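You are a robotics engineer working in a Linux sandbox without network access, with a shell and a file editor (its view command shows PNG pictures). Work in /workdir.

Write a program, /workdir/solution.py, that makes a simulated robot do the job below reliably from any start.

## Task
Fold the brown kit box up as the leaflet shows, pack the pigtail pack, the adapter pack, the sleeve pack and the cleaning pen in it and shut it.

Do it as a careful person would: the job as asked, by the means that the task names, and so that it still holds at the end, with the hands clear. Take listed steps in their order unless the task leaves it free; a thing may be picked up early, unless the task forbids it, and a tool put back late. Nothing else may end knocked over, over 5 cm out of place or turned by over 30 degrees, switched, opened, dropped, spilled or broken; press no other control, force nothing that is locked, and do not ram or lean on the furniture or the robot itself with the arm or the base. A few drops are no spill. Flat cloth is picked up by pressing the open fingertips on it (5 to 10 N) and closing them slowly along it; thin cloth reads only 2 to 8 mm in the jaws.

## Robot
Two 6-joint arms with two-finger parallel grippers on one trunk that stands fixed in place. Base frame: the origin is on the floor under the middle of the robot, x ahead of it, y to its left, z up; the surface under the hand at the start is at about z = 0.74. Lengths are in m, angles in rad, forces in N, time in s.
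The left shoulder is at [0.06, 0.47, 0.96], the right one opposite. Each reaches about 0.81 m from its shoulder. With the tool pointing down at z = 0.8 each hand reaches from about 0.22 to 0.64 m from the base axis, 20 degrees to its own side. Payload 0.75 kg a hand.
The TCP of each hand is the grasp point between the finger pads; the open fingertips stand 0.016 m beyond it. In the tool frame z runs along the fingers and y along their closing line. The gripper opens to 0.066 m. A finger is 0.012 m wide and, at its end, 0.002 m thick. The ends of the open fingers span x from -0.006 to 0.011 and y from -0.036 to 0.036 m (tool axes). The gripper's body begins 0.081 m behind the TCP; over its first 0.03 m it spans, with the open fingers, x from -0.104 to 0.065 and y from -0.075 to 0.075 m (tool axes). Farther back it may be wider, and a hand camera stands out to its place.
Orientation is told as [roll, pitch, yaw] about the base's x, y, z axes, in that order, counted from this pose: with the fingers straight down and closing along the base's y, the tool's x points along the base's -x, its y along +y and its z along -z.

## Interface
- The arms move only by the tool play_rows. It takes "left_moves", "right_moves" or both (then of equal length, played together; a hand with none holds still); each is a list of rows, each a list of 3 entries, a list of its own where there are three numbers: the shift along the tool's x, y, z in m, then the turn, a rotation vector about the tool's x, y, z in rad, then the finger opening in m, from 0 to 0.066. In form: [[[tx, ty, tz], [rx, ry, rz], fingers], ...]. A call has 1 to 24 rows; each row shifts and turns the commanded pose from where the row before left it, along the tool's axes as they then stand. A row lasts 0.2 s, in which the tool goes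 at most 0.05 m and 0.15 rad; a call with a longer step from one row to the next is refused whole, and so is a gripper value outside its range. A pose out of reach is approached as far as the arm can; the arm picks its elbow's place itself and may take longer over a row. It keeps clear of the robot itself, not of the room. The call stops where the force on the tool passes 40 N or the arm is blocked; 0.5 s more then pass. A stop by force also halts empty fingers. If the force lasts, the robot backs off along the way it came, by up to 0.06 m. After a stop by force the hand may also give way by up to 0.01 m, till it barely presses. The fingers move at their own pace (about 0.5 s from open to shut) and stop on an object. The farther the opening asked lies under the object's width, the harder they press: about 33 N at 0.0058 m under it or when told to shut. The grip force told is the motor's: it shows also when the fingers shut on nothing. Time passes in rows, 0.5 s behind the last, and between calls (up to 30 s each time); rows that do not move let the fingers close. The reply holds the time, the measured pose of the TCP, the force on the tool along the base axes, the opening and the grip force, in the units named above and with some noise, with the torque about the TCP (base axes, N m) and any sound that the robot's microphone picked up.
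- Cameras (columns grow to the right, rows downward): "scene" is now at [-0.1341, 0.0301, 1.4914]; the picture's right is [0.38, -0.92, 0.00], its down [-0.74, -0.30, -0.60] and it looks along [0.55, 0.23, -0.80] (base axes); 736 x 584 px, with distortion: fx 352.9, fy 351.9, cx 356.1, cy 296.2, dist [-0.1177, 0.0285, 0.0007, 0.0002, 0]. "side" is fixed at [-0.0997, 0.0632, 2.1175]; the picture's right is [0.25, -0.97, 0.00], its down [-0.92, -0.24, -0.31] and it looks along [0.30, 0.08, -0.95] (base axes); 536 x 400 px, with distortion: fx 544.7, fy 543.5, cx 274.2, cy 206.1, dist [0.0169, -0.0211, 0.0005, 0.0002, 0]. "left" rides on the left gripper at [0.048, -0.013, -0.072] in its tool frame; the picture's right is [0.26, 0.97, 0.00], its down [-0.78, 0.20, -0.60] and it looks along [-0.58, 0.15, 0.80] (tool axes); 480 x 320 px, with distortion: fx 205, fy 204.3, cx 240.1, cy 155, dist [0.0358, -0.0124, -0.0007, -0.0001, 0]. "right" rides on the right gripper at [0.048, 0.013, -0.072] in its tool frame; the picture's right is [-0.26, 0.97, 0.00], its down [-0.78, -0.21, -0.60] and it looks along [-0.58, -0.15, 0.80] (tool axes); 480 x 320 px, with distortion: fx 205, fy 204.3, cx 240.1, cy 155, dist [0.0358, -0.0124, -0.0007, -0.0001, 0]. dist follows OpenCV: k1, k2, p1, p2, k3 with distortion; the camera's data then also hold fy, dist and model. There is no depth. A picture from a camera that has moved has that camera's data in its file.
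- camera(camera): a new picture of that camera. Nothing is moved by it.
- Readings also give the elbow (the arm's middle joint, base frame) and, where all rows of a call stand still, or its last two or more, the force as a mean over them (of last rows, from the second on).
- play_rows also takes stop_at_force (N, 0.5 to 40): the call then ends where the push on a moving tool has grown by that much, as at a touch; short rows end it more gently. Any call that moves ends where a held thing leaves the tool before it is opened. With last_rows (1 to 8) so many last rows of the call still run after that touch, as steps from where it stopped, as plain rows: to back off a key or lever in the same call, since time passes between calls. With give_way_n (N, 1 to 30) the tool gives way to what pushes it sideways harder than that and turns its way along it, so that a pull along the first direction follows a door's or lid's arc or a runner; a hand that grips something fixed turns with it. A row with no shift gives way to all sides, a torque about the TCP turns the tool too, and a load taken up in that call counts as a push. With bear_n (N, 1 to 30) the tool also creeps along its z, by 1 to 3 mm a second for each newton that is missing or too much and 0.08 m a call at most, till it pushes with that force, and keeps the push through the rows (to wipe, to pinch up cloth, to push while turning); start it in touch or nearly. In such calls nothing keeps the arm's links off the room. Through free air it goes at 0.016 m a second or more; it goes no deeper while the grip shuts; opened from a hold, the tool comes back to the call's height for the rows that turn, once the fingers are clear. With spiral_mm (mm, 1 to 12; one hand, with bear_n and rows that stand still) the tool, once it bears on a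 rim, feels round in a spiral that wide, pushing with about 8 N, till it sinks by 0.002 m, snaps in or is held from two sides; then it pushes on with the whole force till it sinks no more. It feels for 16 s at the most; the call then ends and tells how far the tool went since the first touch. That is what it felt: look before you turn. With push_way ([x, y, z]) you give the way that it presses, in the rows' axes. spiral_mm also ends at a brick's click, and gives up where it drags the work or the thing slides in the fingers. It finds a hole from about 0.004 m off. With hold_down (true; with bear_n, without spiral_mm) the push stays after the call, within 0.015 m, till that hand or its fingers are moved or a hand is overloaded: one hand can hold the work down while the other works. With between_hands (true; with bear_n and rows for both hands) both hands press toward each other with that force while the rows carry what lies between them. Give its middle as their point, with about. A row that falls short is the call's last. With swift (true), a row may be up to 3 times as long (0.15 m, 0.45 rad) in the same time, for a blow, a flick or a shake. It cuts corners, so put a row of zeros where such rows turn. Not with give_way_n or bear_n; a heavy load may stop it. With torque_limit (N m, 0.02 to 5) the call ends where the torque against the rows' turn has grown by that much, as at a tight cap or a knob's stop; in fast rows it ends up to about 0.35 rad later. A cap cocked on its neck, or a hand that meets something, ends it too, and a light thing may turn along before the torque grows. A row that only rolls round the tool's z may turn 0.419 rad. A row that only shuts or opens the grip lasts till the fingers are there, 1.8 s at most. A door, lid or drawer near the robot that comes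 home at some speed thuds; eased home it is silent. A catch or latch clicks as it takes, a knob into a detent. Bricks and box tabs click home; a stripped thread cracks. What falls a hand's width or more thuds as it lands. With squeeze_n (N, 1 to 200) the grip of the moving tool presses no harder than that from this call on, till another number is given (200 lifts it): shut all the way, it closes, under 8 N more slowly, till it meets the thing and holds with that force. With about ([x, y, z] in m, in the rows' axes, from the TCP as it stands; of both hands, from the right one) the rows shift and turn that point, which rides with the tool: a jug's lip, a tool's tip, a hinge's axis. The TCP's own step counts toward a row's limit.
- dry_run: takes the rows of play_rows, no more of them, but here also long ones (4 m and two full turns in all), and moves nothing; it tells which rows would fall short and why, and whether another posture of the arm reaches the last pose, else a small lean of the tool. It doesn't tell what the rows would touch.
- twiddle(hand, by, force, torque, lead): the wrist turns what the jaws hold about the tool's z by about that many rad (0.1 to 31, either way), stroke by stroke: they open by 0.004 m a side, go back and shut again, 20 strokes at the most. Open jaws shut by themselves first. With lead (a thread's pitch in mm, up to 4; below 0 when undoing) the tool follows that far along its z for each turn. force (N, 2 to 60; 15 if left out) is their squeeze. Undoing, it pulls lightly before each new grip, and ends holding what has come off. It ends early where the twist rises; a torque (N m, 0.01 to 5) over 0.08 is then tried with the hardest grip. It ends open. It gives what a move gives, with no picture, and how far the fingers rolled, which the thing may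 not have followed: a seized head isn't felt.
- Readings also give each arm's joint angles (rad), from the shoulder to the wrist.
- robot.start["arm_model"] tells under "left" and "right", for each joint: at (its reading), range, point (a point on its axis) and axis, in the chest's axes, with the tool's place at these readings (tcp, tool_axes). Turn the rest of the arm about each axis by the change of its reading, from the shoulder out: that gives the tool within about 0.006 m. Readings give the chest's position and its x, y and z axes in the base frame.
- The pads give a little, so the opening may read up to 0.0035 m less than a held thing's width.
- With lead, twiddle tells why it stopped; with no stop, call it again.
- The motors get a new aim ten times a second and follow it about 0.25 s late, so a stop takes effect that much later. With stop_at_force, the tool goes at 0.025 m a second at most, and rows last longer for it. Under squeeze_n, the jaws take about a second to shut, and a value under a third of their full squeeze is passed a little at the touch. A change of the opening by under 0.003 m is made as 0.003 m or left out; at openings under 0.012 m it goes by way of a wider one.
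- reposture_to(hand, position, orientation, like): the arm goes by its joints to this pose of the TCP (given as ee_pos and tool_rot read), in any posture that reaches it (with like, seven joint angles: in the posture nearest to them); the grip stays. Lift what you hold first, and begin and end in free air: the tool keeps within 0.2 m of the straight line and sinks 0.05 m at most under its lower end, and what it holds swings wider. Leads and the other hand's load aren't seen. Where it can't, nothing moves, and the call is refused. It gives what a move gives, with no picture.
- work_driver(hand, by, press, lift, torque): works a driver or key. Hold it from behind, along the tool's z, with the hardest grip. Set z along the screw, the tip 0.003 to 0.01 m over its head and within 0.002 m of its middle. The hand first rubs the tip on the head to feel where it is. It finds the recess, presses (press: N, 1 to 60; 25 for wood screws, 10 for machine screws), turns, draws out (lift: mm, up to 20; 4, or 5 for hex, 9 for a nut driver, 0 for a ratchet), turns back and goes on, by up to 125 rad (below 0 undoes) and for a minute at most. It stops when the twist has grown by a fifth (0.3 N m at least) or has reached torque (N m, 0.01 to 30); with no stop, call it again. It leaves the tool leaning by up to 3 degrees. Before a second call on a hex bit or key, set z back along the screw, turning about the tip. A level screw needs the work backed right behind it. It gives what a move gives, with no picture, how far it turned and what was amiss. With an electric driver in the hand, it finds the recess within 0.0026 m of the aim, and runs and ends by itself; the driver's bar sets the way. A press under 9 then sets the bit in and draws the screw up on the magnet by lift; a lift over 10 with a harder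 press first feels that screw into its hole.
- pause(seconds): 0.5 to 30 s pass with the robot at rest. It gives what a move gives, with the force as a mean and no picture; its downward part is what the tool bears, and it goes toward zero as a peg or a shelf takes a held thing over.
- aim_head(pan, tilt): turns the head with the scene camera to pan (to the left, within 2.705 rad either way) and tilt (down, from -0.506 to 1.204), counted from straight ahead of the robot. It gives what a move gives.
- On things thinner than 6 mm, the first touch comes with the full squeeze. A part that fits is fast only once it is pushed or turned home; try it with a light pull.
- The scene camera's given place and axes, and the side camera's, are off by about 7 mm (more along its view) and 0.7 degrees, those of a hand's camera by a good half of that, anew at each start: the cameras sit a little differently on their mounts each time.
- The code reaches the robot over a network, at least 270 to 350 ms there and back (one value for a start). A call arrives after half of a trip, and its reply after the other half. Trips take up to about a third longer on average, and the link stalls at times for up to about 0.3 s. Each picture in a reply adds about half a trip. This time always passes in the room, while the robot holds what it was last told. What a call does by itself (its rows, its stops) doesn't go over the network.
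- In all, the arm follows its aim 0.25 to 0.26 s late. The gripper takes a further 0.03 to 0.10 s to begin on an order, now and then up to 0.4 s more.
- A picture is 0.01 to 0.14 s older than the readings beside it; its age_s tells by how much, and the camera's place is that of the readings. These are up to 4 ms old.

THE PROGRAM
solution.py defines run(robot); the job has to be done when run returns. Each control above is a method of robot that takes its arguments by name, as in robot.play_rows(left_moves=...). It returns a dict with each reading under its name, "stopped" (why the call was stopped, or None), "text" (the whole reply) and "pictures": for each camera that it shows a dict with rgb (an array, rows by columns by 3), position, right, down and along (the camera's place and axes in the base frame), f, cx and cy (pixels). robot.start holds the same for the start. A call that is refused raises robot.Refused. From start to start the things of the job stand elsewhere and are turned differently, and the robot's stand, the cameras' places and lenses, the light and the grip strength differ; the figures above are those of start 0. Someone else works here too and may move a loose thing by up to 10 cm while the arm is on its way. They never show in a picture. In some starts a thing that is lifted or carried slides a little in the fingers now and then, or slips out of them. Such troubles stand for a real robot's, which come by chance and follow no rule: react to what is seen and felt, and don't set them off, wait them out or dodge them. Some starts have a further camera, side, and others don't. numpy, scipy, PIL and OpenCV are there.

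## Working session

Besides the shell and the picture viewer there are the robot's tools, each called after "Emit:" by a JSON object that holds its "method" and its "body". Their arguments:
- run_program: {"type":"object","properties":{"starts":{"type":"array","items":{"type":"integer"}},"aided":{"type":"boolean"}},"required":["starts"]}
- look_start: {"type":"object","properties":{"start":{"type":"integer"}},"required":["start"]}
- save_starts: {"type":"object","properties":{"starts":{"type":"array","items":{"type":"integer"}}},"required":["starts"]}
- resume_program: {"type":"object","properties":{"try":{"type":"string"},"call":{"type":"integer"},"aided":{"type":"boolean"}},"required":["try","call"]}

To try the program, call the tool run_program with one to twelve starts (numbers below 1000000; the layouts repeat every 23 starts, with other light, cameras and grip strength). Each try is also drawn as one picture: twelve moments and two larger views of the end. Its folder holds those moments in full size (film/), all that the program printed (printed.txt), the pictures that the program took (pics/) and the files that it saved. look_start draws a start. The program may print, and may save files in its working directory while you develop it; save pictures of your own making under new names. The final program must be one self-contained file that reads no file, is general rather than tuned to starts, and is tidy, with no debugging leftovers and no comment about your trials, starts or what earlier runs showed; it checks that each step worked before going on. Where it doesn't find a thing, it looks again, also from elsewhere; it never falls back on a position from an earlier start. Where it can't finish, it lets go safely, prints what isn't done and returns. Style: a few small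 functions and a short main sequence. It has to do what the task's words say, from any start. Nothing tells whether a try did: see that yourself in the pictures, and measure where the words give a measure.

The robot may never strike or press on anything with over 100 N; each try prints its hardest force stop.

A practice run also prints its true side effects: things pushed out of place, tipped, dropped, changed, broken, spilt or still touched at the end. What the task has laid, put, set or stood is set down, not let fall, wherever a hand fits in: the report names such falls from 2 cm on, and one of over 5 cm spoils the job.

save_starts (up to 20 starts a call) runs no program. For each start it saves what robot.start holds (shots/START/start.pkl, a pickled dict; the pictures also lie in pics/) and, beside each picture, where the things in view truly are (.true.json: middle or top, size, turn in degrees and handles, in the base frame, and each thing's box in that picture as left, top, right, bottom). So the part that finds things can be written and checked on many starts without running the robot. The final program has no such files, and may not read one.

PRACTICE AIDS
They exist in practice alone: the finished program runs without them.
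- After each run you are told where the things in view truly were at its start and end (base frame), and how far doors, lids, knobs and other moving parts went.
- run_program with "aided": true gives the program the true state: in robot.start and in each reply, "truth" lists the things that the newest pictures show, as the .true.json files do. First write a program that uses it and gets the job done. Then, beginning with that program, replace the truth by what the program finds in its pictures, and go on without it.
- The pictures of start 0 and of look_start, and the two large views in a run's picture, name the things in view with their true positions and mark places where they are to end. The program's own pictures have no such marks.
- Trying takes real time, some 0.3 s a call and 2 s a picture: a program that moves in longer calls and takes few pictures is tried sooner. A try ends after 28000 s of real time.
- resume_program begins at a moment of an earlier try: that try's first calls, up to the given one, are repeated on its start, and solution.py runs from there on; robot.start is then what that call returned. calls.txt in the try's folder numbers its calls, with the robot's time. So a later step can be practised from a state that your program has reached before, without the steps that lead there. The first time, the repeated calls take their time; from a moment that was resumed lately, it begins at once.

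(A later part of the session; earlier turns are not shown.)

```bash
cd /workdir && ls -la . src dev | head -150 && wc -l src/*.py
```

```text
.:
total 104
drwxr-xr-x  8 agent agent  4096 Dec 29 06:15 .
drwxr-xr-x 22 root  root   4096 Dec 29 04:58 ..
drwxr-xr-x  2 agent agent  4096 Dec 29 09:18 dev
-rwxr-xr-x  1 agent agent   622 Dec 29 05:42 mk.py
drwxr-xr-x  2 agent agent  4096 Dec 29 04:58 pics
drwxr-xr-x 61 agent agent  4096 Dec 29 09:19 runs
drwxr-xr-x 25 agent agent  4096 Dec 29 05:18 shots
-rw-r--r--  1 agent agent 65771 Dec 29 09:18 solution.py
drwxr-xr-x  2 agent agent  4096 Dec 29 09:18 src
drwxr-xr-x  3 agent agent  4096 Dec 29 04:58 start0

dev:
total 33032
drwxr-xr-x 2 agent agent     4096 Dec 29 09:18 .
drwxr-xr-x 8 agent agent     4096 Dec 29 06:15 ..
-rw-r--r-- 1 agent agent  3184666 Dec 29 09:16 a.png
-rw-r--r-- 1 agent agent  3290317 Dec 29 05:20 b.png
-rw-r--r-- 1 agent agent    63066 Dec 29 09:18 core.py
-rwxr-xr-x 1 agent agent      261 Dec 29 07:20 cp.sh
-rw-r--r-- 1 agent agent    29410 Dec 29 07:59 creased7.pkl
-rw-r--r-- 1 agent agent      762 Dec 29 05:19 e1.py
-rw-r--r-- 1 agent agent     1236 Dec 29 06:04 e10.py
-rw-r--r-- 1 agent agent      917 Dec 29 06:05 e11.py
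-rw-r--r-- 1 agent agent      997 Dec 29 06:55 e12.py
-rw-r--r-- 1 agent agent     1055 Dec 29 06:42 e13.py
-rw-r--r-- 1 agent agent      432 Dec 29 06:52 e14.py
-rw-r--r-- 1 agent agent      273 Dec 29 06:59 e15.py
-rw-r--r-- 1 agent agent      777 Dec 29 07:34 e16.py
-rw-r--r-- 1 agent agent     1470 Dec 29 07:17 e17.py
-rw-r--r-- 1 agent agent     1272 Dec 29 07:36 e18.py
-rw-r--r-- 1 agent agent      864 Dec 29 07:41 e19.py
-rw-r--r-- 1 agent agent     1698 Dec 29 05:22 e2.py
-rw-r--r-- 1 agent agent     1595 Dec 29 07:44 e20.py
-rw-r--r-- 1 agent agent     1317 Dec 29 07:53 e21.py
-rw-r--r-- 1 agent agent     1625 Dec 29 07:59 e22.py
-rw-r--r-- 1 agent agent      969 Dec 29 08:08 e23.py
-rw-r--r-- 1 agent agent      419 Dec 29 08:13 e24.py
-rw-r--r-- 1 agent agent      239 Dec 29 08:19 e25.py
-rw-r--r-- 1 agent agent      118 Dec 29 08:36 e26.py
-rw-r--r-- 1 agent agent      537 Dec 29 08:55 e27.py
-rw-r--r-- 1 agent agent      672 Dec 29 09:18 e28.py
-rw-r--r-- 1 agent agent     1179 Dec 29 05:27 e3.py
-rw-r--r-- 1 agent agent      768 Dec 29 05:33 e4.py
-rw-r--r-- 1 agent agent     1427 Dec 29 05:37 e5.py
-rw-r--r-- 1 agent agent      839 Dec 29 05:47 e6.py
-rw-r--r-- 1 agent agent      768 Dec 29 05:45 e7.py
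-rw-r--r-- 1 agent agent     1266 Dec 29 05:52 e8.py
-rw-r--r-- 1 agent agent      880 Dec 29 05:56 e9.py
-rw-r--r-- 1 agent agent    25983 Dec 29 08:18 ears7.pkl
-rwxr-xr-x 1 agent agent     1328 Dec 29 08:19 fake.py
-rw-r--r-- 1 agent agent 16419382 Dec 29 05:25 fits7.pkl
-rw-r--r-- 1 agent agent     2122 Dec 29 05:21 geo.py
-rw-r--r-- 1 agent agent     2033 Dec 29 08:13 h.py
-rw-r--r-- 1 agent agent    23323 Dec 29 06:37 held7.pkl
-rw-r--r-- 1 agent agent     1114 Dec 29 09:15 it.py
-rw-r--r-- 1 agent agent     1214 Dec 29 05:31 k.py
-rw-r--r-- 1 agent agent     4692 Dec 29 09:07 lay.json
-rw-r--r-- 1 agent agent     1282 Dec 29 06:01 lay.py
-rw-r--r-- 1 agent agent  3461631 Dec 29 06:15 layouts.png
-rw-r--r-- 1 agent agent      244 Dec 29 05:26 left7.pkl
-rw-r--r-- 1 agent agent     1141 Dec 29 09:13 lf.py
-rw-r--r-- 1 agent agent     1645 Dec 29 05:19 lib0.py
-rw-r--r-- 1 agent agent     1358 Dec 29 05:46 m.py
-rw-r--r-- 1 agent agent      572 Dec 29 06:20 mv.py
-rw-r--r-- 1 agent agent    28448 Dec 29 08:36 near7.pkl
-rw-r--r-- 1 agent agent     1022 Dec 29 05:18 ov.py
-rw-r--r-- 1 agent agent  3587900 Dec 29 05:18 ov0.png
-rw-r--r-- 1 agent agent  3279195 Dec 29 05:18 ov1.png
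-rw-r--r-- 1 agent agent    26591 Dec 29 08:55 pinned7.pkl
-rw-r--r-- 1 agent agent    21992 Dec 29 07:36 raised7.pkl
-rw-r--r-- 1 agent agent      662 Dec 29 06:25 reach.py
-rw-r--r-- 1 agent agent    21346 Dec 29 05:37 rig7.pkl
-rw-r--r-- 1 agent agent      244 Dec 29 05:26 right7.pkl
-rw-r--r-- 1 agent agent    39727 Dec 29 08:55 rolled7.pkl
-rw-r--r-- 1 agent agent      460 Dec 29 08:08 sheet.py
-rw-r--r-- 1 agent agent    45766 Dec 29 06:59 sides7.pkl
-rw-r--r-- 1 agent agent      264 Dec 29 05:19 t.py
-rwxr-xr-x 1 agent agent       83 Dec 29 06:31 tail.sh
-rw-r--r-- 1 agent agent    16174 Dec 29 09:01 tray7.pkl
-rw-r--r-- 1 agent agent     2361 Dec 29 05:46 u.py
-rw-r--r-- 1 agent agent     5671 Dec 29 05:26 v.py
-rw-r--r-- 1 agent agent      205 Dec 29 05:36 x.py
-rw-r--r-- 1 agent agent     1617 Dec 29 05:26 y.py

src:
total 84
drwxr-xr-x 2 agent agent 4096 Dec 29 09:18 .
drwxr-xr-x 8 agent agent 4096 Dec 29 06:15 ..
-rw-r--r-- 1 agent agent 3176 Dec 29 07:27 05_debug.py
-rw-r--r-- 1 agent agent 2071 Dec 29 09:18 10_geom.py
-rw-r--r-- 1 agent agent 9203 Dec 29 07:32 20_arm.py
-rw-r--r-- 1 agent agent 2382 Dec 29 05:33 30_view.py
-rw-r--r-- 1 agent agent 9108 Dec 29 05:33 40_blank.py
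-rw-r--r-- 1 agent agent 5404 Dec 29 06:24 45_box.py
-rw-r--r-- 1 agent agent 1938 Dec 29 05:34 50_survey.py
-rw-r--r-- 1 agent agent 7431 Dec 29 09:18 55_items.py
-rw-r--r-- 1 agent agent 1608 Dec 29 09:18 58_room.py
-rw-r--r-- 1 agent agent 7312 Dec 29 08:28 60_fold.py
-rw-r--r-- 1 agent agent 3588 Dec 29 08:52 65_front.py
-rw-r--r-- 1 agent agent 3976 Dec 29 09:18 70_pack.py
   46 src/05_debug.py
   78 src/10_geom.py
  195 src/20_arm.py
   47 src/30_view.py
  165 src/40_blank.py
   99 src/45_box.py
   48 src/50_survey.py
  117 src/55_items.py
   30 src/58_room.py
  146 src/60_fold.py
   78 src/65_front.py
   84 src/70_pack.py
 1133 total
```

```bash
cd /workdir && cat src/05_debug.py src/10_geom.py src/20_arm.py
```

```text
import pickle, os, time
import numpy as np
np.set_printoptions(suppress=True, linewidth=220, precision=4)
def debug(*a): print(*a, flush=True)
def plain(o):
    if isinstance(o, (list, tuple)): return [plain(i) for i in o]
    if isinstance(o, dict): return {k: plain(v) for k, v in o.items()}
    if type(o).__name__ == 'View': return dict(view=1, rgb=o.rgb, pose=o.pose, arm=o.arm.name if o.arm else None, q=o.q, f=o.focus[0], fy=o.focus[1], cx=o.centre[0], cy=o.centre[1], dist=o.dist)
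    if type(o).__name__ == 'Arm': return dict(o.__dict__)
    return o
def keep(name, o): pickle.dump(plain(o), open(name + '.pkl', 'wb'))
SHORT = {'left side':'Ls','right side':'Rs','left front ear':'LFe','right front ear':'RFe','left back ear':'LBe','right back ear':'RBe','front wall':'FW','wall top':'WT','inner wall':'IW','back wall':'BW','lid':'Lid','left lid wing':'Lw','right lid wing':'Rw','lid flap':'Fl'}
def truth_line(truth):
    out = []
    for t in truth or []:
        n = t['name'].replace('brown kit box', '').strip()
        if n == '': out.insert(0, 'box %s yaw %s tilt %s |' % (t['centre'], t['yaw'], t['tilt']))
        elif n in SHORT and abs(t['now']) > 0.6: out.append('%s=%.0f' % (SHORT[n], t['now']))
    return ' '.join(out)
def tell(rig, tag='', arm=None, cam='scene'):
    s = ''
    if cam:
        r = rig.robot.camera(camera=cam); s = truth_line(r.get('truth'))
    if arm:
        inv = np.linalg.inv(rig.box)
        s += '  tip %s goal %s F %s w %.1f' % ((place(inv @ arm.pose, (0, 0, TIP)) * 1000).round(1), (place(inv @ arm.goal, (0, 0, TIP)) * 1000).round(1), (inv[:3, :3] @ arm.force).round(0), arm.width * 1000)
    snd = [l for l in rig.reply['text'].split('\n') if 'sound' in l or 'heard' in l or 'reach' in l]
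    debug('%5.0f' % rig.reply['time_s'], tag, s, (rig.reply['stopped'] or '')[:90], *snd)
def save_rig(rig, name='rig'):
    pickle.dump(dict(arms=[dict(a.__dict__) for a in rig.arms], rest={k: v for k, v in rig.__dict__.items() if k not in ('robot', 'arms', 'left', 'right')}), open(name + '.pkl', 'wb'))
    debug('saved', name, 'at time', rig.reply['time_s'])
def load_rig(robot, blob):
    import base64, zlib
    d = pickle.loads(zlib.decompress(base64.b64decode(blob)))
    rig = Rig.__new__(Rig); rig.robot = robot; rig.folds = {}; rig.__dict__.update(d['rest'])
    rig.arms = [Arm.__new__(Arm) for _ in range(2)]
    for a, s in zip(rig.arms, d['arms']): a.__dict__.update(s)
    rig.left, rig.right = rig.arms
    for a in rig.arms:
        for k,n in (('bend',6),('trim',6),('push',3),('pushing',3)): a.__dict__.setdefault(k,np.zeros(n))
    return rig
def log(rig, rows, options):
    with open('moves.pkl', 'ab') as f:
        pickle.dump(dict(box=rig.box, t=rig.reply['time_s'], stopped=rig.reply['stopped'], text=rig.reply['text'], options=options, n={k: len(v) for k, v in rows.items()}, arms={a.name: dict(q=a.q, aim=a.aim, slack=a.slack, push=a.push, command=a.command, force=a.force, pose=a.pose) for a in rig.arms}), f)
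def extra(rig):
    debug('   ', [l for l in rig.reply['text'].split('\n') if not any(l.startswith(p) for p in ('time_s', 'left_', 'right_', 'chest', 'head', 'left joints', 'right joints'))])
from functools import partial
from itertools import product
from typing import NamedTuple

import cv2
import numpy as np
from scipy.ndimage import map_coordinates
from scipy.optimize import least_squares
from scipy.spatial.transform import Rotation

TABLE = 0.74
CARD = 0.003
OPEN = 0.066
TIP = 0.017  # from the TCP to the fingertips
X, Y, Z = np.eye(3)


class Failed(Exception):
    """A step that did not work."""


# ---------------------------------------------------------------- geometry

def turn(vector):
    return cv2.Rodrigues(np.asarray(vector, float))[0]


def turn_of(rotation):
    return Rotation.from_matrix(rotation).as_rotvec()


def frame(rotation=np.eye(3), position=(0, 0, 0)):
    pose = np.eye(4)
    pose[:3, :3], pose[:3, 3] = rotation, position
    return pose


def nudge(six):
    """The pose of a rotation vector and a shift."""
    return frame(turn(six[:3]), six[3:])


def between(a, b):
    """Rotation vector and shift from pose a to pose b, in the axes of a."""
    step = np.linalg.solve(a, b)
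    return np.r_[turn_of(step[:3, :3]), step[:3, 3]]


def hinge(axis, point, angle):
    rotation = turn(np.asarray(axis) * angle)
    return frame(rotation, point - rotation @ point)


def on_table(x, y, yaw):
    return frame(turn(Z * yaw), (x, y, TABLE))


def place(pose, points):
    return np.asarray(points) @ pose[:3, :3].T + pose[:3, 3]


def unit(v):
    return v / (np.linalg.norm(v, axis=-1, keepdims=True) + 1e-12)


def heading(degrees):
    return np.array([np.cos(np.radians(degrees)), np.sin(np.radians(degrees)), 0])


def tool(spin=0, lean=0, toward=0):
    """Fingers down, spun about the vertical, then leant so that they point toward a bearing (degrees)."""
    leaning = turn(np.cross(heading(toward), Z) * np.radians(lean))
    return leaning @ turn(Z * np.radians(spin)) @ np.diag([-1.0, 1, -1])


def tip_at(point, rotation, side=0.0):
    """The tool pose that puts the fingertips (or a point aside of them along tool y) at a point."""
    return frame(rotation, np.asarray(point) - rotation @ (0, side, TIP))


# ---------------------------------------------------------------- arms

JOINTS = [0, 1, 3, 4, 5, 6]
SLACK = np.array([2.9, 11.3, 7.3, 2.5, 3.5, 2]) * 1e-3  # how far each joint trails its command
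STIFFNESS = np.array([43, 265, 227, 78, 37, 10.4])  # N m per rad


class Mark(NamedTuple):
    """A true tool pose, the force that the fingertips are to put on things there, and the opening."""
    pose: np.ndarray
    push: np.ndarray = np.zeros(3)
    grip: float = None

    def toward(self, other, part):
        step = between(self.pose, other.pose)
        grip = None if other.grip is None else self.grip + (other.grip - self.grip) * part
        return Mark(self.pose @ nudge(step * part), self.push + (other.push - self.push) * part, grip)


class Arm:
    """One arm's kinematics, with the errors of its readings and what it was last told."""

    def __init__(self, name, reading):
        model = reading["arm_model"][name]
        chest = np.array(reading["chest position"])
        self.name = name
        self.axes = unit(np.array(model["axis"])[JOINTS])
        self.points = np.array(model["point"])[JOINTS] + chest
        self.rest = np.array(model["at"])[JOINTS]
        self.limits = np.array(model["range"])[JOINTS]
        self.home = frame(turn(turn_of(np.transpose(model["tool_axes"]))), model["tcp"] + chest)
        self.offset = np.zeros(6)
        self.grip = OPEN
        self.read(reading)
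        self.mount = np.linalg.solve(self.read_pose, camera_pose(reading["pictures"][name]))
        self.restart()

    def chain(self, q):
        """The tool's pose, the joints' axes and a point on each."""
        pose, axes, points = np.eye(4), [], []
        for axis, point, angle in zip(self.axes, self.points, q - self.rest):
            axes.append(pose[:3, :3] @ axis)
            points.append(place(pose, point))
            pose = pose @ hinge(axis, point, angle)
        return pose @ self.home, np.array(axes), np.array(points)

    def solve(self, pose, q):
        """The joint angles near q for a tool pose, or None."""
        for _ in range(40):
            now, axes, points = self.chain(q)
            miss = np.r_[turn_of(pose[:3, :3] @ now[:3, :3].T), pose[:3, 3] - now[:3, 3]]
            if np.abs(miss).max() < 2e-5:
                return q
            jac = np.c_[axes, np.cross(axes, now[:3, 3] - points)].T
            step = np.linalg.solve(jac.T @ jac + 1e-6 * np.eye(6), jac.T @ miss)
            q = q + step * min(1, 0.4 / np.abs(step).max())
        return None

    def read(self, reading):
        rotation = Rotation.from_euler("xyz", reading[self.name + "_tool_rot"]).as_matrix()
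        self.read_pose = frame(rotation @ tool(), reading[self.name + "_ee_pos"])
        self.q = np.array(reading[self.name + "_joint angles"])[JOINTS]
        finer = self.solve(self.read_pose, self.q)
        if finer is not None and np.abs(finer - self.q).max() < 0.02:
            self.q = finer
        self.force = np.array(reading[self.name + "_force"])
        self.width = reading[self.name + "_grip_width"]

    def restart(self):
        """The commanded pose is the measured one: at the start and after a stop."""
        self.command, self.aim = self.chain(self.q)[0], self.q
        self.slack, self.bend = np.zeros((2, 6))
        self.push = np.zeros(3)

    @property
    def pose(self):
        """Where the tool truly is."""
        return self.chain(self.q + self.offset)[0]

    @property
    def goal(self):
        """Where the tool is meant to be."""
        return self.chain(self.aim + self.offset)[0]

    def within_limits(self, q):
        return q is not None and np.all(np.abs(q - self.offset - self.limits.mean(1)) < np.ptp(self.limits, axis=1) / 2 - 0.04)

    def posture(self, pose):
        """The true joint angles for a tool pose with the wrist unflipped, or None."""
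        for spin in (0, 2, -2):
            q = self.solve(pose, np.r_[self.rest[:3], 0, 1.2, spin])
            if q is not None:
                q[5] = (q[5] + np.pi) % (2 * np.pi) - np.pi
                if self.within_limits(q) and q[4] > 0:
                    return q
        return None

    def plan(self, marks, step):
        """Joint readings, pushes and openings, row by row, on straight lines through marks."""
        last, q, path = Mark(self.goal, self.push, self.grip), self.aim + self.offset, []
        for mark in marks:
            mark = mark if isinstance(mark, Mark) else Mark(mark)
            mark = mark._replace(grip=last.grip if mark.grip is None else mark.grip)
            turning, shift = np.linalg.norm(between(last.pose, mark.pose).reshape(2, 3), axis=1)
            if turning > 1.5 and self.posture(mark.pose) is not None:
                path += [(joints, mark.push, mark.grip) for joints in self.swing(q, self.posture(mark.pose))]
                last, q = mark, path[-1][0] + self.offset
                continue
            count = 1 + int(max(shift / step, turning / min(0.12, 16 * step), np.linalg.norm(mark.push - last.push) / 3.1))
            for part in np.arange(1, count + 1) / count:
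                now = last.toward(mark, part)
                q = self.solve(now.pose, q)
                if not self.within_limits(q):
                    raise Failed(f"the {self.name} hand does not reach {mark.pose[:3, 3].round(3)}")
                path.append((q - self.offset, now.push, now.grip))
            last = mark
        return path or [(self.aim, self.push, self.grip)]

    def swing(self, q, end):
        """Rows for a wide turn in free air: it goes by the joints, so that the wrist turns the right way round."""
        for count in range(8, 80, 2):
            path = np.linspace(q, end, count + 1)
            steps = np.array([between(self.chain(a)[0], self.chain(b)[0]) for a, b in zip(path, path[1:])])
            if np.linalg.norm(steps.reshape(-1, 2, 3) / [[0.135], [0.04]], axis=2).max() < 1:
                break
        return path[1:] - self.offset

    def row(self, q, push, grip):
        """The row that takes the joints to q, led by their slack, by the shoulder's sag and by what a push bends them."""
        pose, axes, points = self.chain(q)
        levers = np.cross(axes, place(pose, Z * TIP) - points)
        bend = levers @ push / STIFFNESS
        self.slack = np.clip(self.slack + (q + bend - self.aim - self.bend) / 0.003, -1, 1)
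        self.bend, self.push, self.grip = bend, push, grip
        lead = self.slack * SLACK
        reach = np.linalg.norm(place(pose, Z * -0.1)[:2] - points[1, :2])
        lead[1] += (reach - 0.37) * (0.03 * self.slack[1] - 0.047) - 0.003
        command = self.chain(q + bend + lead)[0]
        step = between(self.command, command)
        step *= min(1, 0.049 / (np.linalg.norm(step[3:]) + 1e-9), 0.149 / (np.linalg.norm(step[:3]) + 1e-9))
        self.command, self.aim = self.command @ nudge(step), q
        return [step[3:].tolist(), step[:3].tolist(), float(self.grip)]


class Rig:
    """The robot: its two arms, its cameras and what is known of the box."""

    def __init__(self, robot):
        self.robot = robot
        self.left, self.right = self.arms = [Arm(name, robot.start) for name in ("left", "right")]
        self.head_error = np.eye(4)
        self.box, self.folds = None, {}
        self.heard = ""

    def note(self, reply):
        self.reply = reply
        self.heard += reply["text"]
        for arm in self.arms:
            arm.read(reply)
        return reply

    def move(self, paths, step=0.035, wait=0, **options):
        """Take each arm through its poses. Tells whether the way was gone without a stop."""
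        plans = {arm: arm.plan(marks, step) for arm, marks in paths.items()}
        count = max(map(len, plans.values())) + wait
        for first in range(0, count, 24):
            rows = {arm.name + "_moves": [arm.row(*plan[min(k, len(plan) - 1)]) for k in range(first, min(first + 24, count))]
                    for arm, plan in plans.items()}
            reply = self.note(self.robot.play_rows(**rows, **options))
            log(self, rows, options)
            if reply["stopped"] or "out of reach" in reply["text"]:
                holding = {arm: [Mark(arm.goal, arm.push)] for arm in self.arms if arm not in plans and arm.push.any()}
                for arm in self.arms if reply["stopped"] else plans:
                    arm.restart()
                if holding and reply["stopped"]:
                    self.move(holding, 0.004)
                    self.reply = reply
                return False
        return True

    def go(self, arm, *poses, grip=None, step=0.035, wait=0):
        """Move one arm through free air."""
        arm.grip = arm.grip if grip is None else grip
        if not self.move({arm: poses}, step, wait):
            raise Failed(f"the {arm.name} hand was stopped on its way: {self.reply['stopped']}")

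    def look(self, arm=None):
        """A picture from a hand, or from the head."""
        name = arm.name if arm else "scene"
        picture = self.robot.camera(camera=name)["pictures"][name]
        if arm:
            return View(picture, arm.pose @ arm.mount, arm)
        return View(picture, camera_pose(picture) @ self.head_error)
```

```bash
cd /workdir && cat src/30_view.py src/40_blank.py src/45_box.py src/50_survey.py
```

```text
# ---------------------------------------------------------------- pictures

def camera_pose(picture):
    axes = np.transpose([picture["right"], picture["down"], picture["along"]])
    return frame(turn(turn_of(axes)), picture["position"])


def sample(image, pixels, outside=0.0):
    return map_coordinates(image, [pixels[..., 1], pixels[..., 0]], order=1, cval=outside)


class View:
    """A picture, its camera's pose, how brown each pixel is and where the black robot hides the view."""

    def __init__(self, picture, pose, arm=None):
        self.rgb, self.pose, self.arm = picture["rgb"], pose, arm
        self.q = arm.q if arm else None
        self.focus = np.array([picture["f"], picture["fy"]])
        self.centre = np.array([picture["cx"], picture["cy"]])
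        self.dist = np.array(picture["dist"], float)
        self.colour = cv2.GaussianBlur(self.rgb.astype(np.float32), (0, 0), 0.7)
        red, _, blue = self.colour.transpose(2, 0, 1)
        self.brown = (red - blue) / (red + blue + 12)
        self.red = np.ascontiguousarray(red)
        light = self.colour.max(2)
        dark = ((light < 0.4 * np.percentile(light, 85)) & (self.brown < 0.2) | (light < 22)).astype(np.uint8)
        dark = cv2.morphologyEx(dark, cv2.MORPH_OPEN, np.ones((5, 5), np.uint8))
        self.hidden = cv2.dilate(dark, np.ones((5, 5), np.uint8)).astype(np.float32)

    def project(self, points, pose=None):
        pose = self.pose if pose is None else pose
        local = (points - pose[:3, 3]) @ pose[:3, :3]
        flat = local[..., :2] / np.maximum(local[..., 2:], 1e-3)
        r2 = np.minimum((flat ** 2).sum(-1, keepdims=True), 3)
        tangential = 2 * flat * (flat @ self.dist[[3, 2]])[..., None] + r2 * self.dist[[3, 2]]
        return (flat * (1 + self.dist[0] * r2 + self.dist[1] * r2 ** 2) + tangential) * self.focus + self.centre


def peak(response, offsets, least):
    """For each row of responses: whether it has a clear peak, and at which offset."""
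    k = np.clip(response.argmax(1), 1, len(offsets) - 2)
    before, top, after = (response[np.arange(len(k)), k + i] for i in (-1, 0, 1))
    finer = np.clip((before - after) / np.minimum(2 * (before - 2 * top + after), -1e-6), -1, 1)
    clear = (top > least) & (np.minimum(before, after) > 0) & (top >= np.maximum(before, after))
    return clear, offsets[k] + finer * (offsets[1] - offsets[0])


# ---------------------------------------------------------------- the flat blank

# Half of the blank's outline in mm: x across the box, y from the front wall to the lid, from the floor's middle.
OUTLINE = np.array([(0, -201.5), (34, -201.5), (34, -204.3), (68, -204.3), (68, -201.5), (87, -201.5), (89, -147),
                    (133, -147), (143, -127), (143, -88), (144.7, -88), (144.7, 88), (143, 88), (143, 127),
                    (133, 147), (93, 147), (88.5, 150), (98, 154), (108, 162), (118, 175), (130.5, 200),
                    (130.5, 295), (88, 308), (84, 316), (72, 362.5), (0, 362.5)]) / 1000
OUTLINE = np.vstack([OUTLINE, OUTLINE[-2:0:-1] * (-1, 1)])
FINGER_CORNERS = np.array([(0.006, -0.0335, TIP), (0.006, 0.0335, TIP)])


def along_outline(corners, gap=0.004):
    """Points on a polygon's sides, and the sides' outward normals."""
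    points, normals = [], []
    for a, b in zip(corners, np.roll(corners, -1, 0)):
        way = unit(b - a)
        for s in np.arange(0.003, np.linalg.norm(b - a) - 0.0025, gap):
            points.append((*(a + s * way), 0))
            normals.append((way[1], -way[0], 0))
    return np.array(points), np.array(normals)


RIM, RIM_OUT = along_outline(OUTLINE)
CUTS = np.array([(s * 0.093, t * y, CARD, 1, 0, 0) for s in (1, -1) for t in (1, -1) for y in np.arange(0.094, 0.142, 0.004)]
                + [(s * x, -0.0846, CARD, 0, 1, 0) for s in (1, -1) for x in np.arange(0.036, 0.066, 0.0025)])


def cross_lines(view, pose, points, normals):
    """Where edge points show, the unit normals of the edges there, and the pixels in a mm across them."""
    pixels = view.project(points, pose)
    way = unit(view.project(points + np.cross(Z, normals) / 1000, pose) - pixels)
    across = way[:, ::-1] * (1, -1)
    scale = ((view.project(points + normals / 1000, pose) - pixels) * across).sum(1)
    return pixels, across * np.sign(scale)[:, None], np.abs(scale)


def match_rim(view, pose, reach):
    """Points of the blank's rim, where they truly show, and their normals; pose is the camera's over the blank."""
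    points = RIM + Z * 0.0025
    pixels, across, _ = cross_lines(view, pose, points, RIM_OUT)
    offsets = np.arange(-reach, reach + 0.1, 0.5)
    line, side = pixels[:, None] + offsets[:, None] * across[:, None], 1.5 * across[:, None]
    step = sample(view.brown, line - side) - sample(view.brown, line + side)
    step[sample(view.hidden, line - side, 1) + sample(view.hidden, line + side, 1) > 0] = 0
    clear, offset = peak(step, offsets, 0.06)
    return np.c_[points, pixels + offset[:, None] * across, across][clear]


def match_cuts(view, pose, reach):
    """The same for the slits and slots, which show as dark lines."""
    pixels, across, scale = cross_lines(view, pose, CUTS[:, :3], CUTS[:, 3:])
    offsets = np.arange(-reach, reach + 0.1, 0.5)
    line = pixels[:, None] + offsets[:, None] * across[:, None]
    near, far = ((width[:, None] * across)[:, None] for width in (1.2 * scale, 2 * scale + 2))
    middle = sum(sample(view.red, line + k * near) for k in (-1, 0, 1)) / 3
    dip = 1 - middle / (np.minimum(sample(view.red, line - far), sample(view.red, line + far)) + 1)
    dip[sample(view.hidden, line - far, 1) + sample(view.hidden, line + far, 1) > 0] = 0
    clear, offset = peak(dip, offsets, 0.1)
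    return np.c_[CUTS[:, :3], pixels + offset[:, None] * across, across][clear]


def misses(view, pose, matches):
    return ((view.project(matches[:, :3], pose) - matches[:, 3:5]) * matches[:, 5:]).sum(1)


def rim_score(view, pose):
    inner, outer = (view.project(RIM[::3] + k * RIM_OUT[::3], pose) for k in (-0.007, 0.007))
    seen = sample(view.hidden, inner, 1) + sample(view.hidden, outer, 1) == 0
    return (np.clip(sample(view.brown, inner) - sample(view.brown, outer), -0.15, 0.15) * seen).sum()


def fit_camera(view, pose, reaches):
    """The camera's pose over the flat blank, how well each part of it is known, and the number of points that fit."""
    first = pose
    for reach in reaches:
        matches = np.vstack([match_rim(view, pose, reach), match_cuts(view, pose, reach)])
        done = between(first, pose)
        fit = least_squares(lambda x: np.r_[misses(view, pose @ nudge(x), matches), 20 * (x + done)], np.zeros(6),
                            loss="soft_l1" if reach > 5 else "cauchy", f_scale=max(reach / 6, 0.5))
        pose = pose @ nudge(fit.x)
    return pose, fit.jac.T @ fit.jac, int((np.abs(fit.fun[:-6]) < 1).sum())


def table_grid(cell):
    """Points on the table, x down the rows and y along the columns."""
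    x, y = np.meshgrid(np.arange(-0.1, 0.8, cell), np.arange(-0.6, 0.8, cell), indexing="ij")
    return np.stack([x, y, np.full_like(x, TABLE)], -1)


def find_blank(view):
    """Search the table for the blank's outline."""
    cell, size = 0.004, 100
    grid = table_grid(cell)
    pixels = view.project(grid)
    seen = sample(view.hidden, pixels, 1) == 0
    brown = sample(view.brown, pixels)
    brown = np.where(seen, np.clip((brown - np.median(brown[seen])) / 0.12, 0, 1) - 0.5, 0).astype(np.float32)
    best = (-np.inf, None)
    for yaw in np.radians(np.arange(-70, 71, 2)):
        shape = np.zeros((2 * size + 1,) * 2, np.float32)
        corners = OUTLINE @ turn(Z * yaw)[:2, :2].T / cell + size
        cv2.fillPoly(shape, [corners[:, ::-1].round().astype(np.int32)], 1)
        score = cv2.filter2D(brown, -1, 2 * shape - cv2.dilate(shape, np.ones((9, 9))), borderType=cv2.BORDER_CONSTANT)
        at = np.unravel_index(score.argmax(), score.shape)
        best = max(best, (score[at], on_table(*grid[at][:2], yaw)), key=lambda found: found[0])
    return best[1] if best[0] > 800 else None


def finger_corners(views):
    """The pixels of the open fingertips' corners: the fingers are what is dark in all of a hand's pictures."""
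    light = np.max([view.rgb.mean(2) for view in views], 0).astype(np.float32)
    light = cv2.resize(light, None, fx=4, fy=4, interpolation=cv2.INTER_CUBIC)
    found = []
    for corner in FINGER_CORNERS:
        origin = (4 * views[0].project(corner, views[0].arm.mount)).astype(int) - 130
        window = light[origin[1]:origin[1] + 260, origin[0]:origin[0] + 260]
        low, high = np.percentile(window, [2, 60])
        dark = cv2.morphologyEx((window < 0.6 * low + 0.4 * high).astype(np.uint8), cv2.MORPH_OPEN, np.ones((3, 3)))
        pixels = (np.argwhere(dark)[:, ::-1] + origin + 0.5) / 4 - 0.5
        found.append(pixels[np.argmax(pixels @ (-0.6 * np.sign(corner[1]), -0.8))])
    return np.array(found)


def calibrate(rig, head, views):
    """Fit the joints' offsets, the cameras' mounts and the blank's place to pictures of the blank."""
    tips = {arm: finger_corners([v for v in views if v.arm is arm]) for arm in rig.arms}
    first = {arm: next(v for v in views if v.arm is arm) for arm in rig.arms}
    spread = np.r_[[1] * 3, [0.012] * 3, 0.005, 0.005, 0.01, np.tile(np.r_[[0.05] * 6, [0.006] * 3, 0.002, 0.002, 0.005], 2)]

    def unpack(x):
        parts = {arm: (p[:6], arm.mount @ nudge(p[6:])) for arm, p in zip(rig.arms, x[9:].reshape(2, 12))}
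        return rig.box @ frame(turn(Z * x[2]), (x[0], x[1], 0)), nudge(x[3:9]), parts

    def cameras(x):
        box, head_error, parts = unpack(x)
        poses = [head.pose @ head_error] + [v.arm.chain(v.q + parts[v.arm][0])[0] @ parts[v.arm][1] for v in views]
        return [np.linalg.solve(box, pose) for pose in poses]

    def residuals(x):
        parts = unpack(x)[2]
        return np.concatenate([weight @ between(pose, camera) for (pose, weight), camera in zip(fits, cameras(x))]
                              + [2 * (first[a].project(FINGER_CORNERS, parts[a][1]) - tips[a]).ravel() for a in rig.arms]
                              + [x / spread])

    x = np.zeros(len(spread))
    turns = [nudge(np.radians([a, b, c, 0, 0, 0])) for a in np.arange(-9, 9.1, 1.5) for b in np.arange(-9, 9.1, 1.5) for c in range(-8, 9, 4)]
    for attempt in range(3):
        fits, counts = [], []
        for view, pose in zip([head] + views, cameras(x)):
            if attempt == 0 and view.arm:
                pose = max((pose @ t for t in turns), key=lambda p: rim_score(view, p))
            pose, information, count = fit_camera(view, pose, (12, 8, 5, 3, 2) if attempt < 2 else (5, 3, 2))
            play = np.repeat([0.005, 0.0015] if view.arm else [0.0005, 0.0005], 3)
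            fits.append((pose, np.linalg.inv(np.linalg.cholesky(np.linalg.inv(information) + np.diag(play ** 2)))))
            counts.append(count)
        fit = least_squares(residuals, x, x_scale=np.minimum(spread, 0.02), loss="cauchy" if attempt else "soft_l1", f_scale=2.5, max_nfev=25)
        x = fit.x
        debug("calibration", counts, "rms", np.sqrt(np.mean(fit.fun ** 2)).round(2), np.abs(fit.fun).max().round(1))
    rig.box, rig.head_error, parts = unpack(x)
    for arm, (offset, mount) in parts.items():
        arm.offset, arm.mount = offset, mount
    debug(x[3:9].round(4), x[9:].reshape(2, 12).round(4))
    return min(np.median([n for n, v in zip(counts[1:], views) if v.arm is arm]) for arm in rig.arms) > 80


# ---------------------------------------------------------------- the box as it is folded

def both(half):
    return half + [(-x, y) for x, y in half[::-1]]


def flat_panels():
    """Each panel's parent, a point of its hinge, the bearing in which it lies from there and its corners, in mm."""
    panels = {
        "floor": (None, (0, 0), 0, both([(91.5, -91.5), (91.5, 91.5)])),
        "front wall": ("floor", (0, -91.5), -90, both([(91.5, -144.5), (91.5, -91.5)])),
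        "wall top": ("front wall", (0, -144.5), -90, both([(87, -151.4), (88, -144.5)])),
        "inner wall": ("wall top", (0, -151.4), -90, both([(87, -201.5), (87, -151.4)])),
        "back wall": ("floor", (0, 91.6), 90, both([(91.5, 91.5), (91.5, 144.5)])),
        "lid": ("back wall", (0, 144.5), 90, both([(87.3, 144.5), (87.3, 318.3)])),
        "flap": ("lid", (0, 318.3), 90, both([(84, 318.3), (72, 362.5)]))}
    ear = np.array([(94.5, 88), (143, 88), (143, 127), (133, 147), (94.5, 147)])
    wing = np.array([(87.3, 150), (98, 154), (108, 162), (118, 175), (130.5, 200), (130.5, 295), (87.3, 308)])
    for name, s in (("near", -1), ("far", 1)):
        corners = np.array([(91.5, -88), (144.7, -88), (144.7, 88), (91.5, 88)])
        panels[name + " side"] = ("floor", (91.5 * s, 0), 90 - 90 * s, corners * (s, 1))
        panels[name + " front ear"] = (name + " side", (118 * s, -88.2), -90, ear * (s, -1))
        panels[name + " back ear"] = (name + " side", (118 * s, 88.2), 90, ear * (s, 1))
        panels[name + " wing"] = ("lid", (87.3 * s, 245), 90 - 90 * s, wing * (s, 1))
    return panels


def slab(corners):
    """A panel's corners on both faces, and pairs of points along its rims, each a small step apart."""
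    rim = [(a + s * unit(b - a), a + (s + 1) * unit(b - a)) for a, b in zip(np.array(corners), np.roll(corners, -1, 0))
           for s in np.arange(3, np.linalg.norm(b - a) - 2.5, 4)]
    return [np.vstack([np.insert(np.array(points, float), 2, z, axis=-1) for z in (0, 3)]) / 1000 for points in (corners, rim)]


PANELS = flat_panels()
SLABS = {name: slab(panel[3]) for name, panel in PANELS.items()}


def panel_poses(box, folds):
    """Where each panel is, given the folds' angles in degrees."""
    poses = {None: box}
    for name, (parent, point, bearing, _) in PANELS.items():
        poses[name] = poses[parent] @ hinge(heading(bearing - 90), np.r_[point, 1.5] / 1000, np.radians(folds.get(name, 0)))
    return poses


def draw_box(view, box, folds):
    """The pixels that the box covers."""
    mask, poses = np.zeros(view.brown.shape, np.uint8), panel_poses(box, folds)
    for name, (corners, _) in SLABS.items():
        cv2.fillConvexPoly(mask, cv2.convexHull((16 * view.project(place(poses[name], corners))).astype(np.int32)), 1, shift=4)
    return mask.astype(np.float32)


def match_outline(view, box, folds, reach):
    """For each panel, the points of it on the box's outline, where they truly show, and the outline's normals there."""
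    mask, poses, offsets, matches = draw_box(view, box, folds), panel_poses(box, folds), np.arange(-reach, reach + 0.1, 0.5), {}
    for name, (corners, rim) in SLABS.items():
        pixels, ahead = view.project(place(poses[name], rim)).transpose(1, 0, 2)
        across = unit(ahead - pixels)[:, ::-1] * (1, -1)
        hull = view.project(place(poses[name], corners))
        across *= np.sign(((pixels - hull.mean(0)) * across).sum(1, keepdims=True))
        outermost = ((hull - pixels[:, None]) * across[:, None]).sum(2).max(1) < 0.1
        free = outermost & (sample(mask, pixels + 2.5 * across, 1) + sample(mask, pixels + 5 * across, 1) == 0)
        line, side = pixels[:, None] + offsets[:, None] * across[:, None], 1.5 * across[:, None]
        step = sample(view.brown, line - side) - sample(view.brown, line + side)
        step[sample(view.hidden, line - side, 1) + sample(view.hidden, line + side, 1) > 0] = 0
        clear, offset = peak(step, offsets, 0.06)
        matches[name] = np.c_[rim[:, 0], pixels + offset[:, None] * across, across][free & clear]
    return matches


def fit_box(views, box, folds, loose, reaches=(10, 6, 3, 2)):
    """Fit the box's place and the loose folds to its outline; also tells how many points of the outline fit."""
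    def unpack(x):
        return box @ frame(turn(Z * x[2]), (x[0], x[1], 0)), {**folds, **{n: folds.get(n, 0) + a for n, a in zip(loose, x[3:])}}

    def residuals(x):
        poses = panel_poses(*unpack(x))
        return np.concatenate([misses(view, np.linalg.solve(poses[name], view.pose), found)
                               for view, match in zip(views, matches) for name, found in match.items() if len(found)] + [x / spread])

    spread = np.r_[0.02, 0.02, 0.1, [10] * len(loose)]
    x = np.zeros(len(spread))
    for reach in reaches:
        matches = [match_outline(view, *unpack(x), reach) for view in views]
        fit = least_squares(residuals, x, x_scale=spread, loss="soft_l1" if reach > 5 else "cauchy", f_scale=max(reach / 6, 0.5))
        x = fit.x
    return *unpack(x), int((np.abs(fit.fun[:-len(x)]) < 1).sum())


def locate(rig, *loose):
    """Look where the box is."""
    view = rig.look()
    rig.box, rig.folds, count = fit_box([view], rig.box, rig.folds, loose)
    debug("located", rig.box[:3, 3], np.degrees(turn_of(rig.box[:3, :3])[2]).round(1), {n: round(rig.folds[n]) for n in loose}, count)
    tell(rig, 'truth')


# ---------------------------------------------------------------- survey

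def parked(arm):
    side = 1 if arm.name == "left" else -1
    return frame(tool(-30 * side), (0.26, 0.36 * side, 1.08))


def park(rig):
    for arm in rig.arms:
        arm.grip = OPEN
    rig.move({arm: [parked(arm)] for arm in rig.arms})


def survey_poses(arm, box):
    """Tool poses from which a hand sees much of the blank."""
    x = np.clip(box[0, 3], 0.33, 0.38)
    if arm.name == "left":
        y = np.clip(box[1, 3], 0.1, 0.22)
        spots = [(-0.06, 0.1, 0.93, 0, 10, 180), (-0.07, -0.04, 0.87, 0, 0, 0), (0, 0.04, 0.85, -80, 0, 0),
                 (0.01, -0.02, 0.85, -100, 15, 180), (0, -0.03, 0.88, 20, 25, -90), (0.02, -0.06, 0.86, 75, 20, -60)]
    else:
        y = np.clip(box[1, 3], 0.0, 0.14)
        spots = [(-0.06, -0.12, 0.93, 20, 10, 120), (-0.07, -0.09, 0.87, 0, 15, 70), (0, -0.2, 0.86, 80, 5, 90),
                 (0, -0.14, 0.83, 100, 25, 70), (0.01, -0.1, 0.87, 40, 25, 110), (0.01, -0.08, 0.86, -60, 30, 65)]
    return [frame(tool(*spot[3:]), (x + spot[0], y + spot[1], spot[2])) for spot in spots]


def survey(rig):
    """Find the blank and calibrate both arms on it."""
    park(rig)
    rig.note(rig.robot.aim_head(pan=0.1, tilt=0.95))
    head = rig.look()
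    rig.box = find_blank(head)
    if rig.box is None:
        raise Failed("the blank was not found")
    debug("blank", rig.box[:3, 3], np.degrees(turn_of(rig.box[:3, :3])[2]))
    views = []
    for arm in rig.arms:
        for pose in survey_poses(arm, rig.box):
            rig.go(arm, pose, wait=1)
            views.append(rig.look(arm))
        rig.go(arm, frame(tool(), parked(arm)[:3, 3] * (1, 0.7, 0.95)), parked(arm))
    keep("survey", (head, views, rig.box, rig.arms))
    if not calibrate(rig, head, views):
        raise Failed("the arms could not be calibrated")
    debug("blank", rig.box[:3, 3], np.degrees(turn_of(rig.box[:3, :3])[2]))
```

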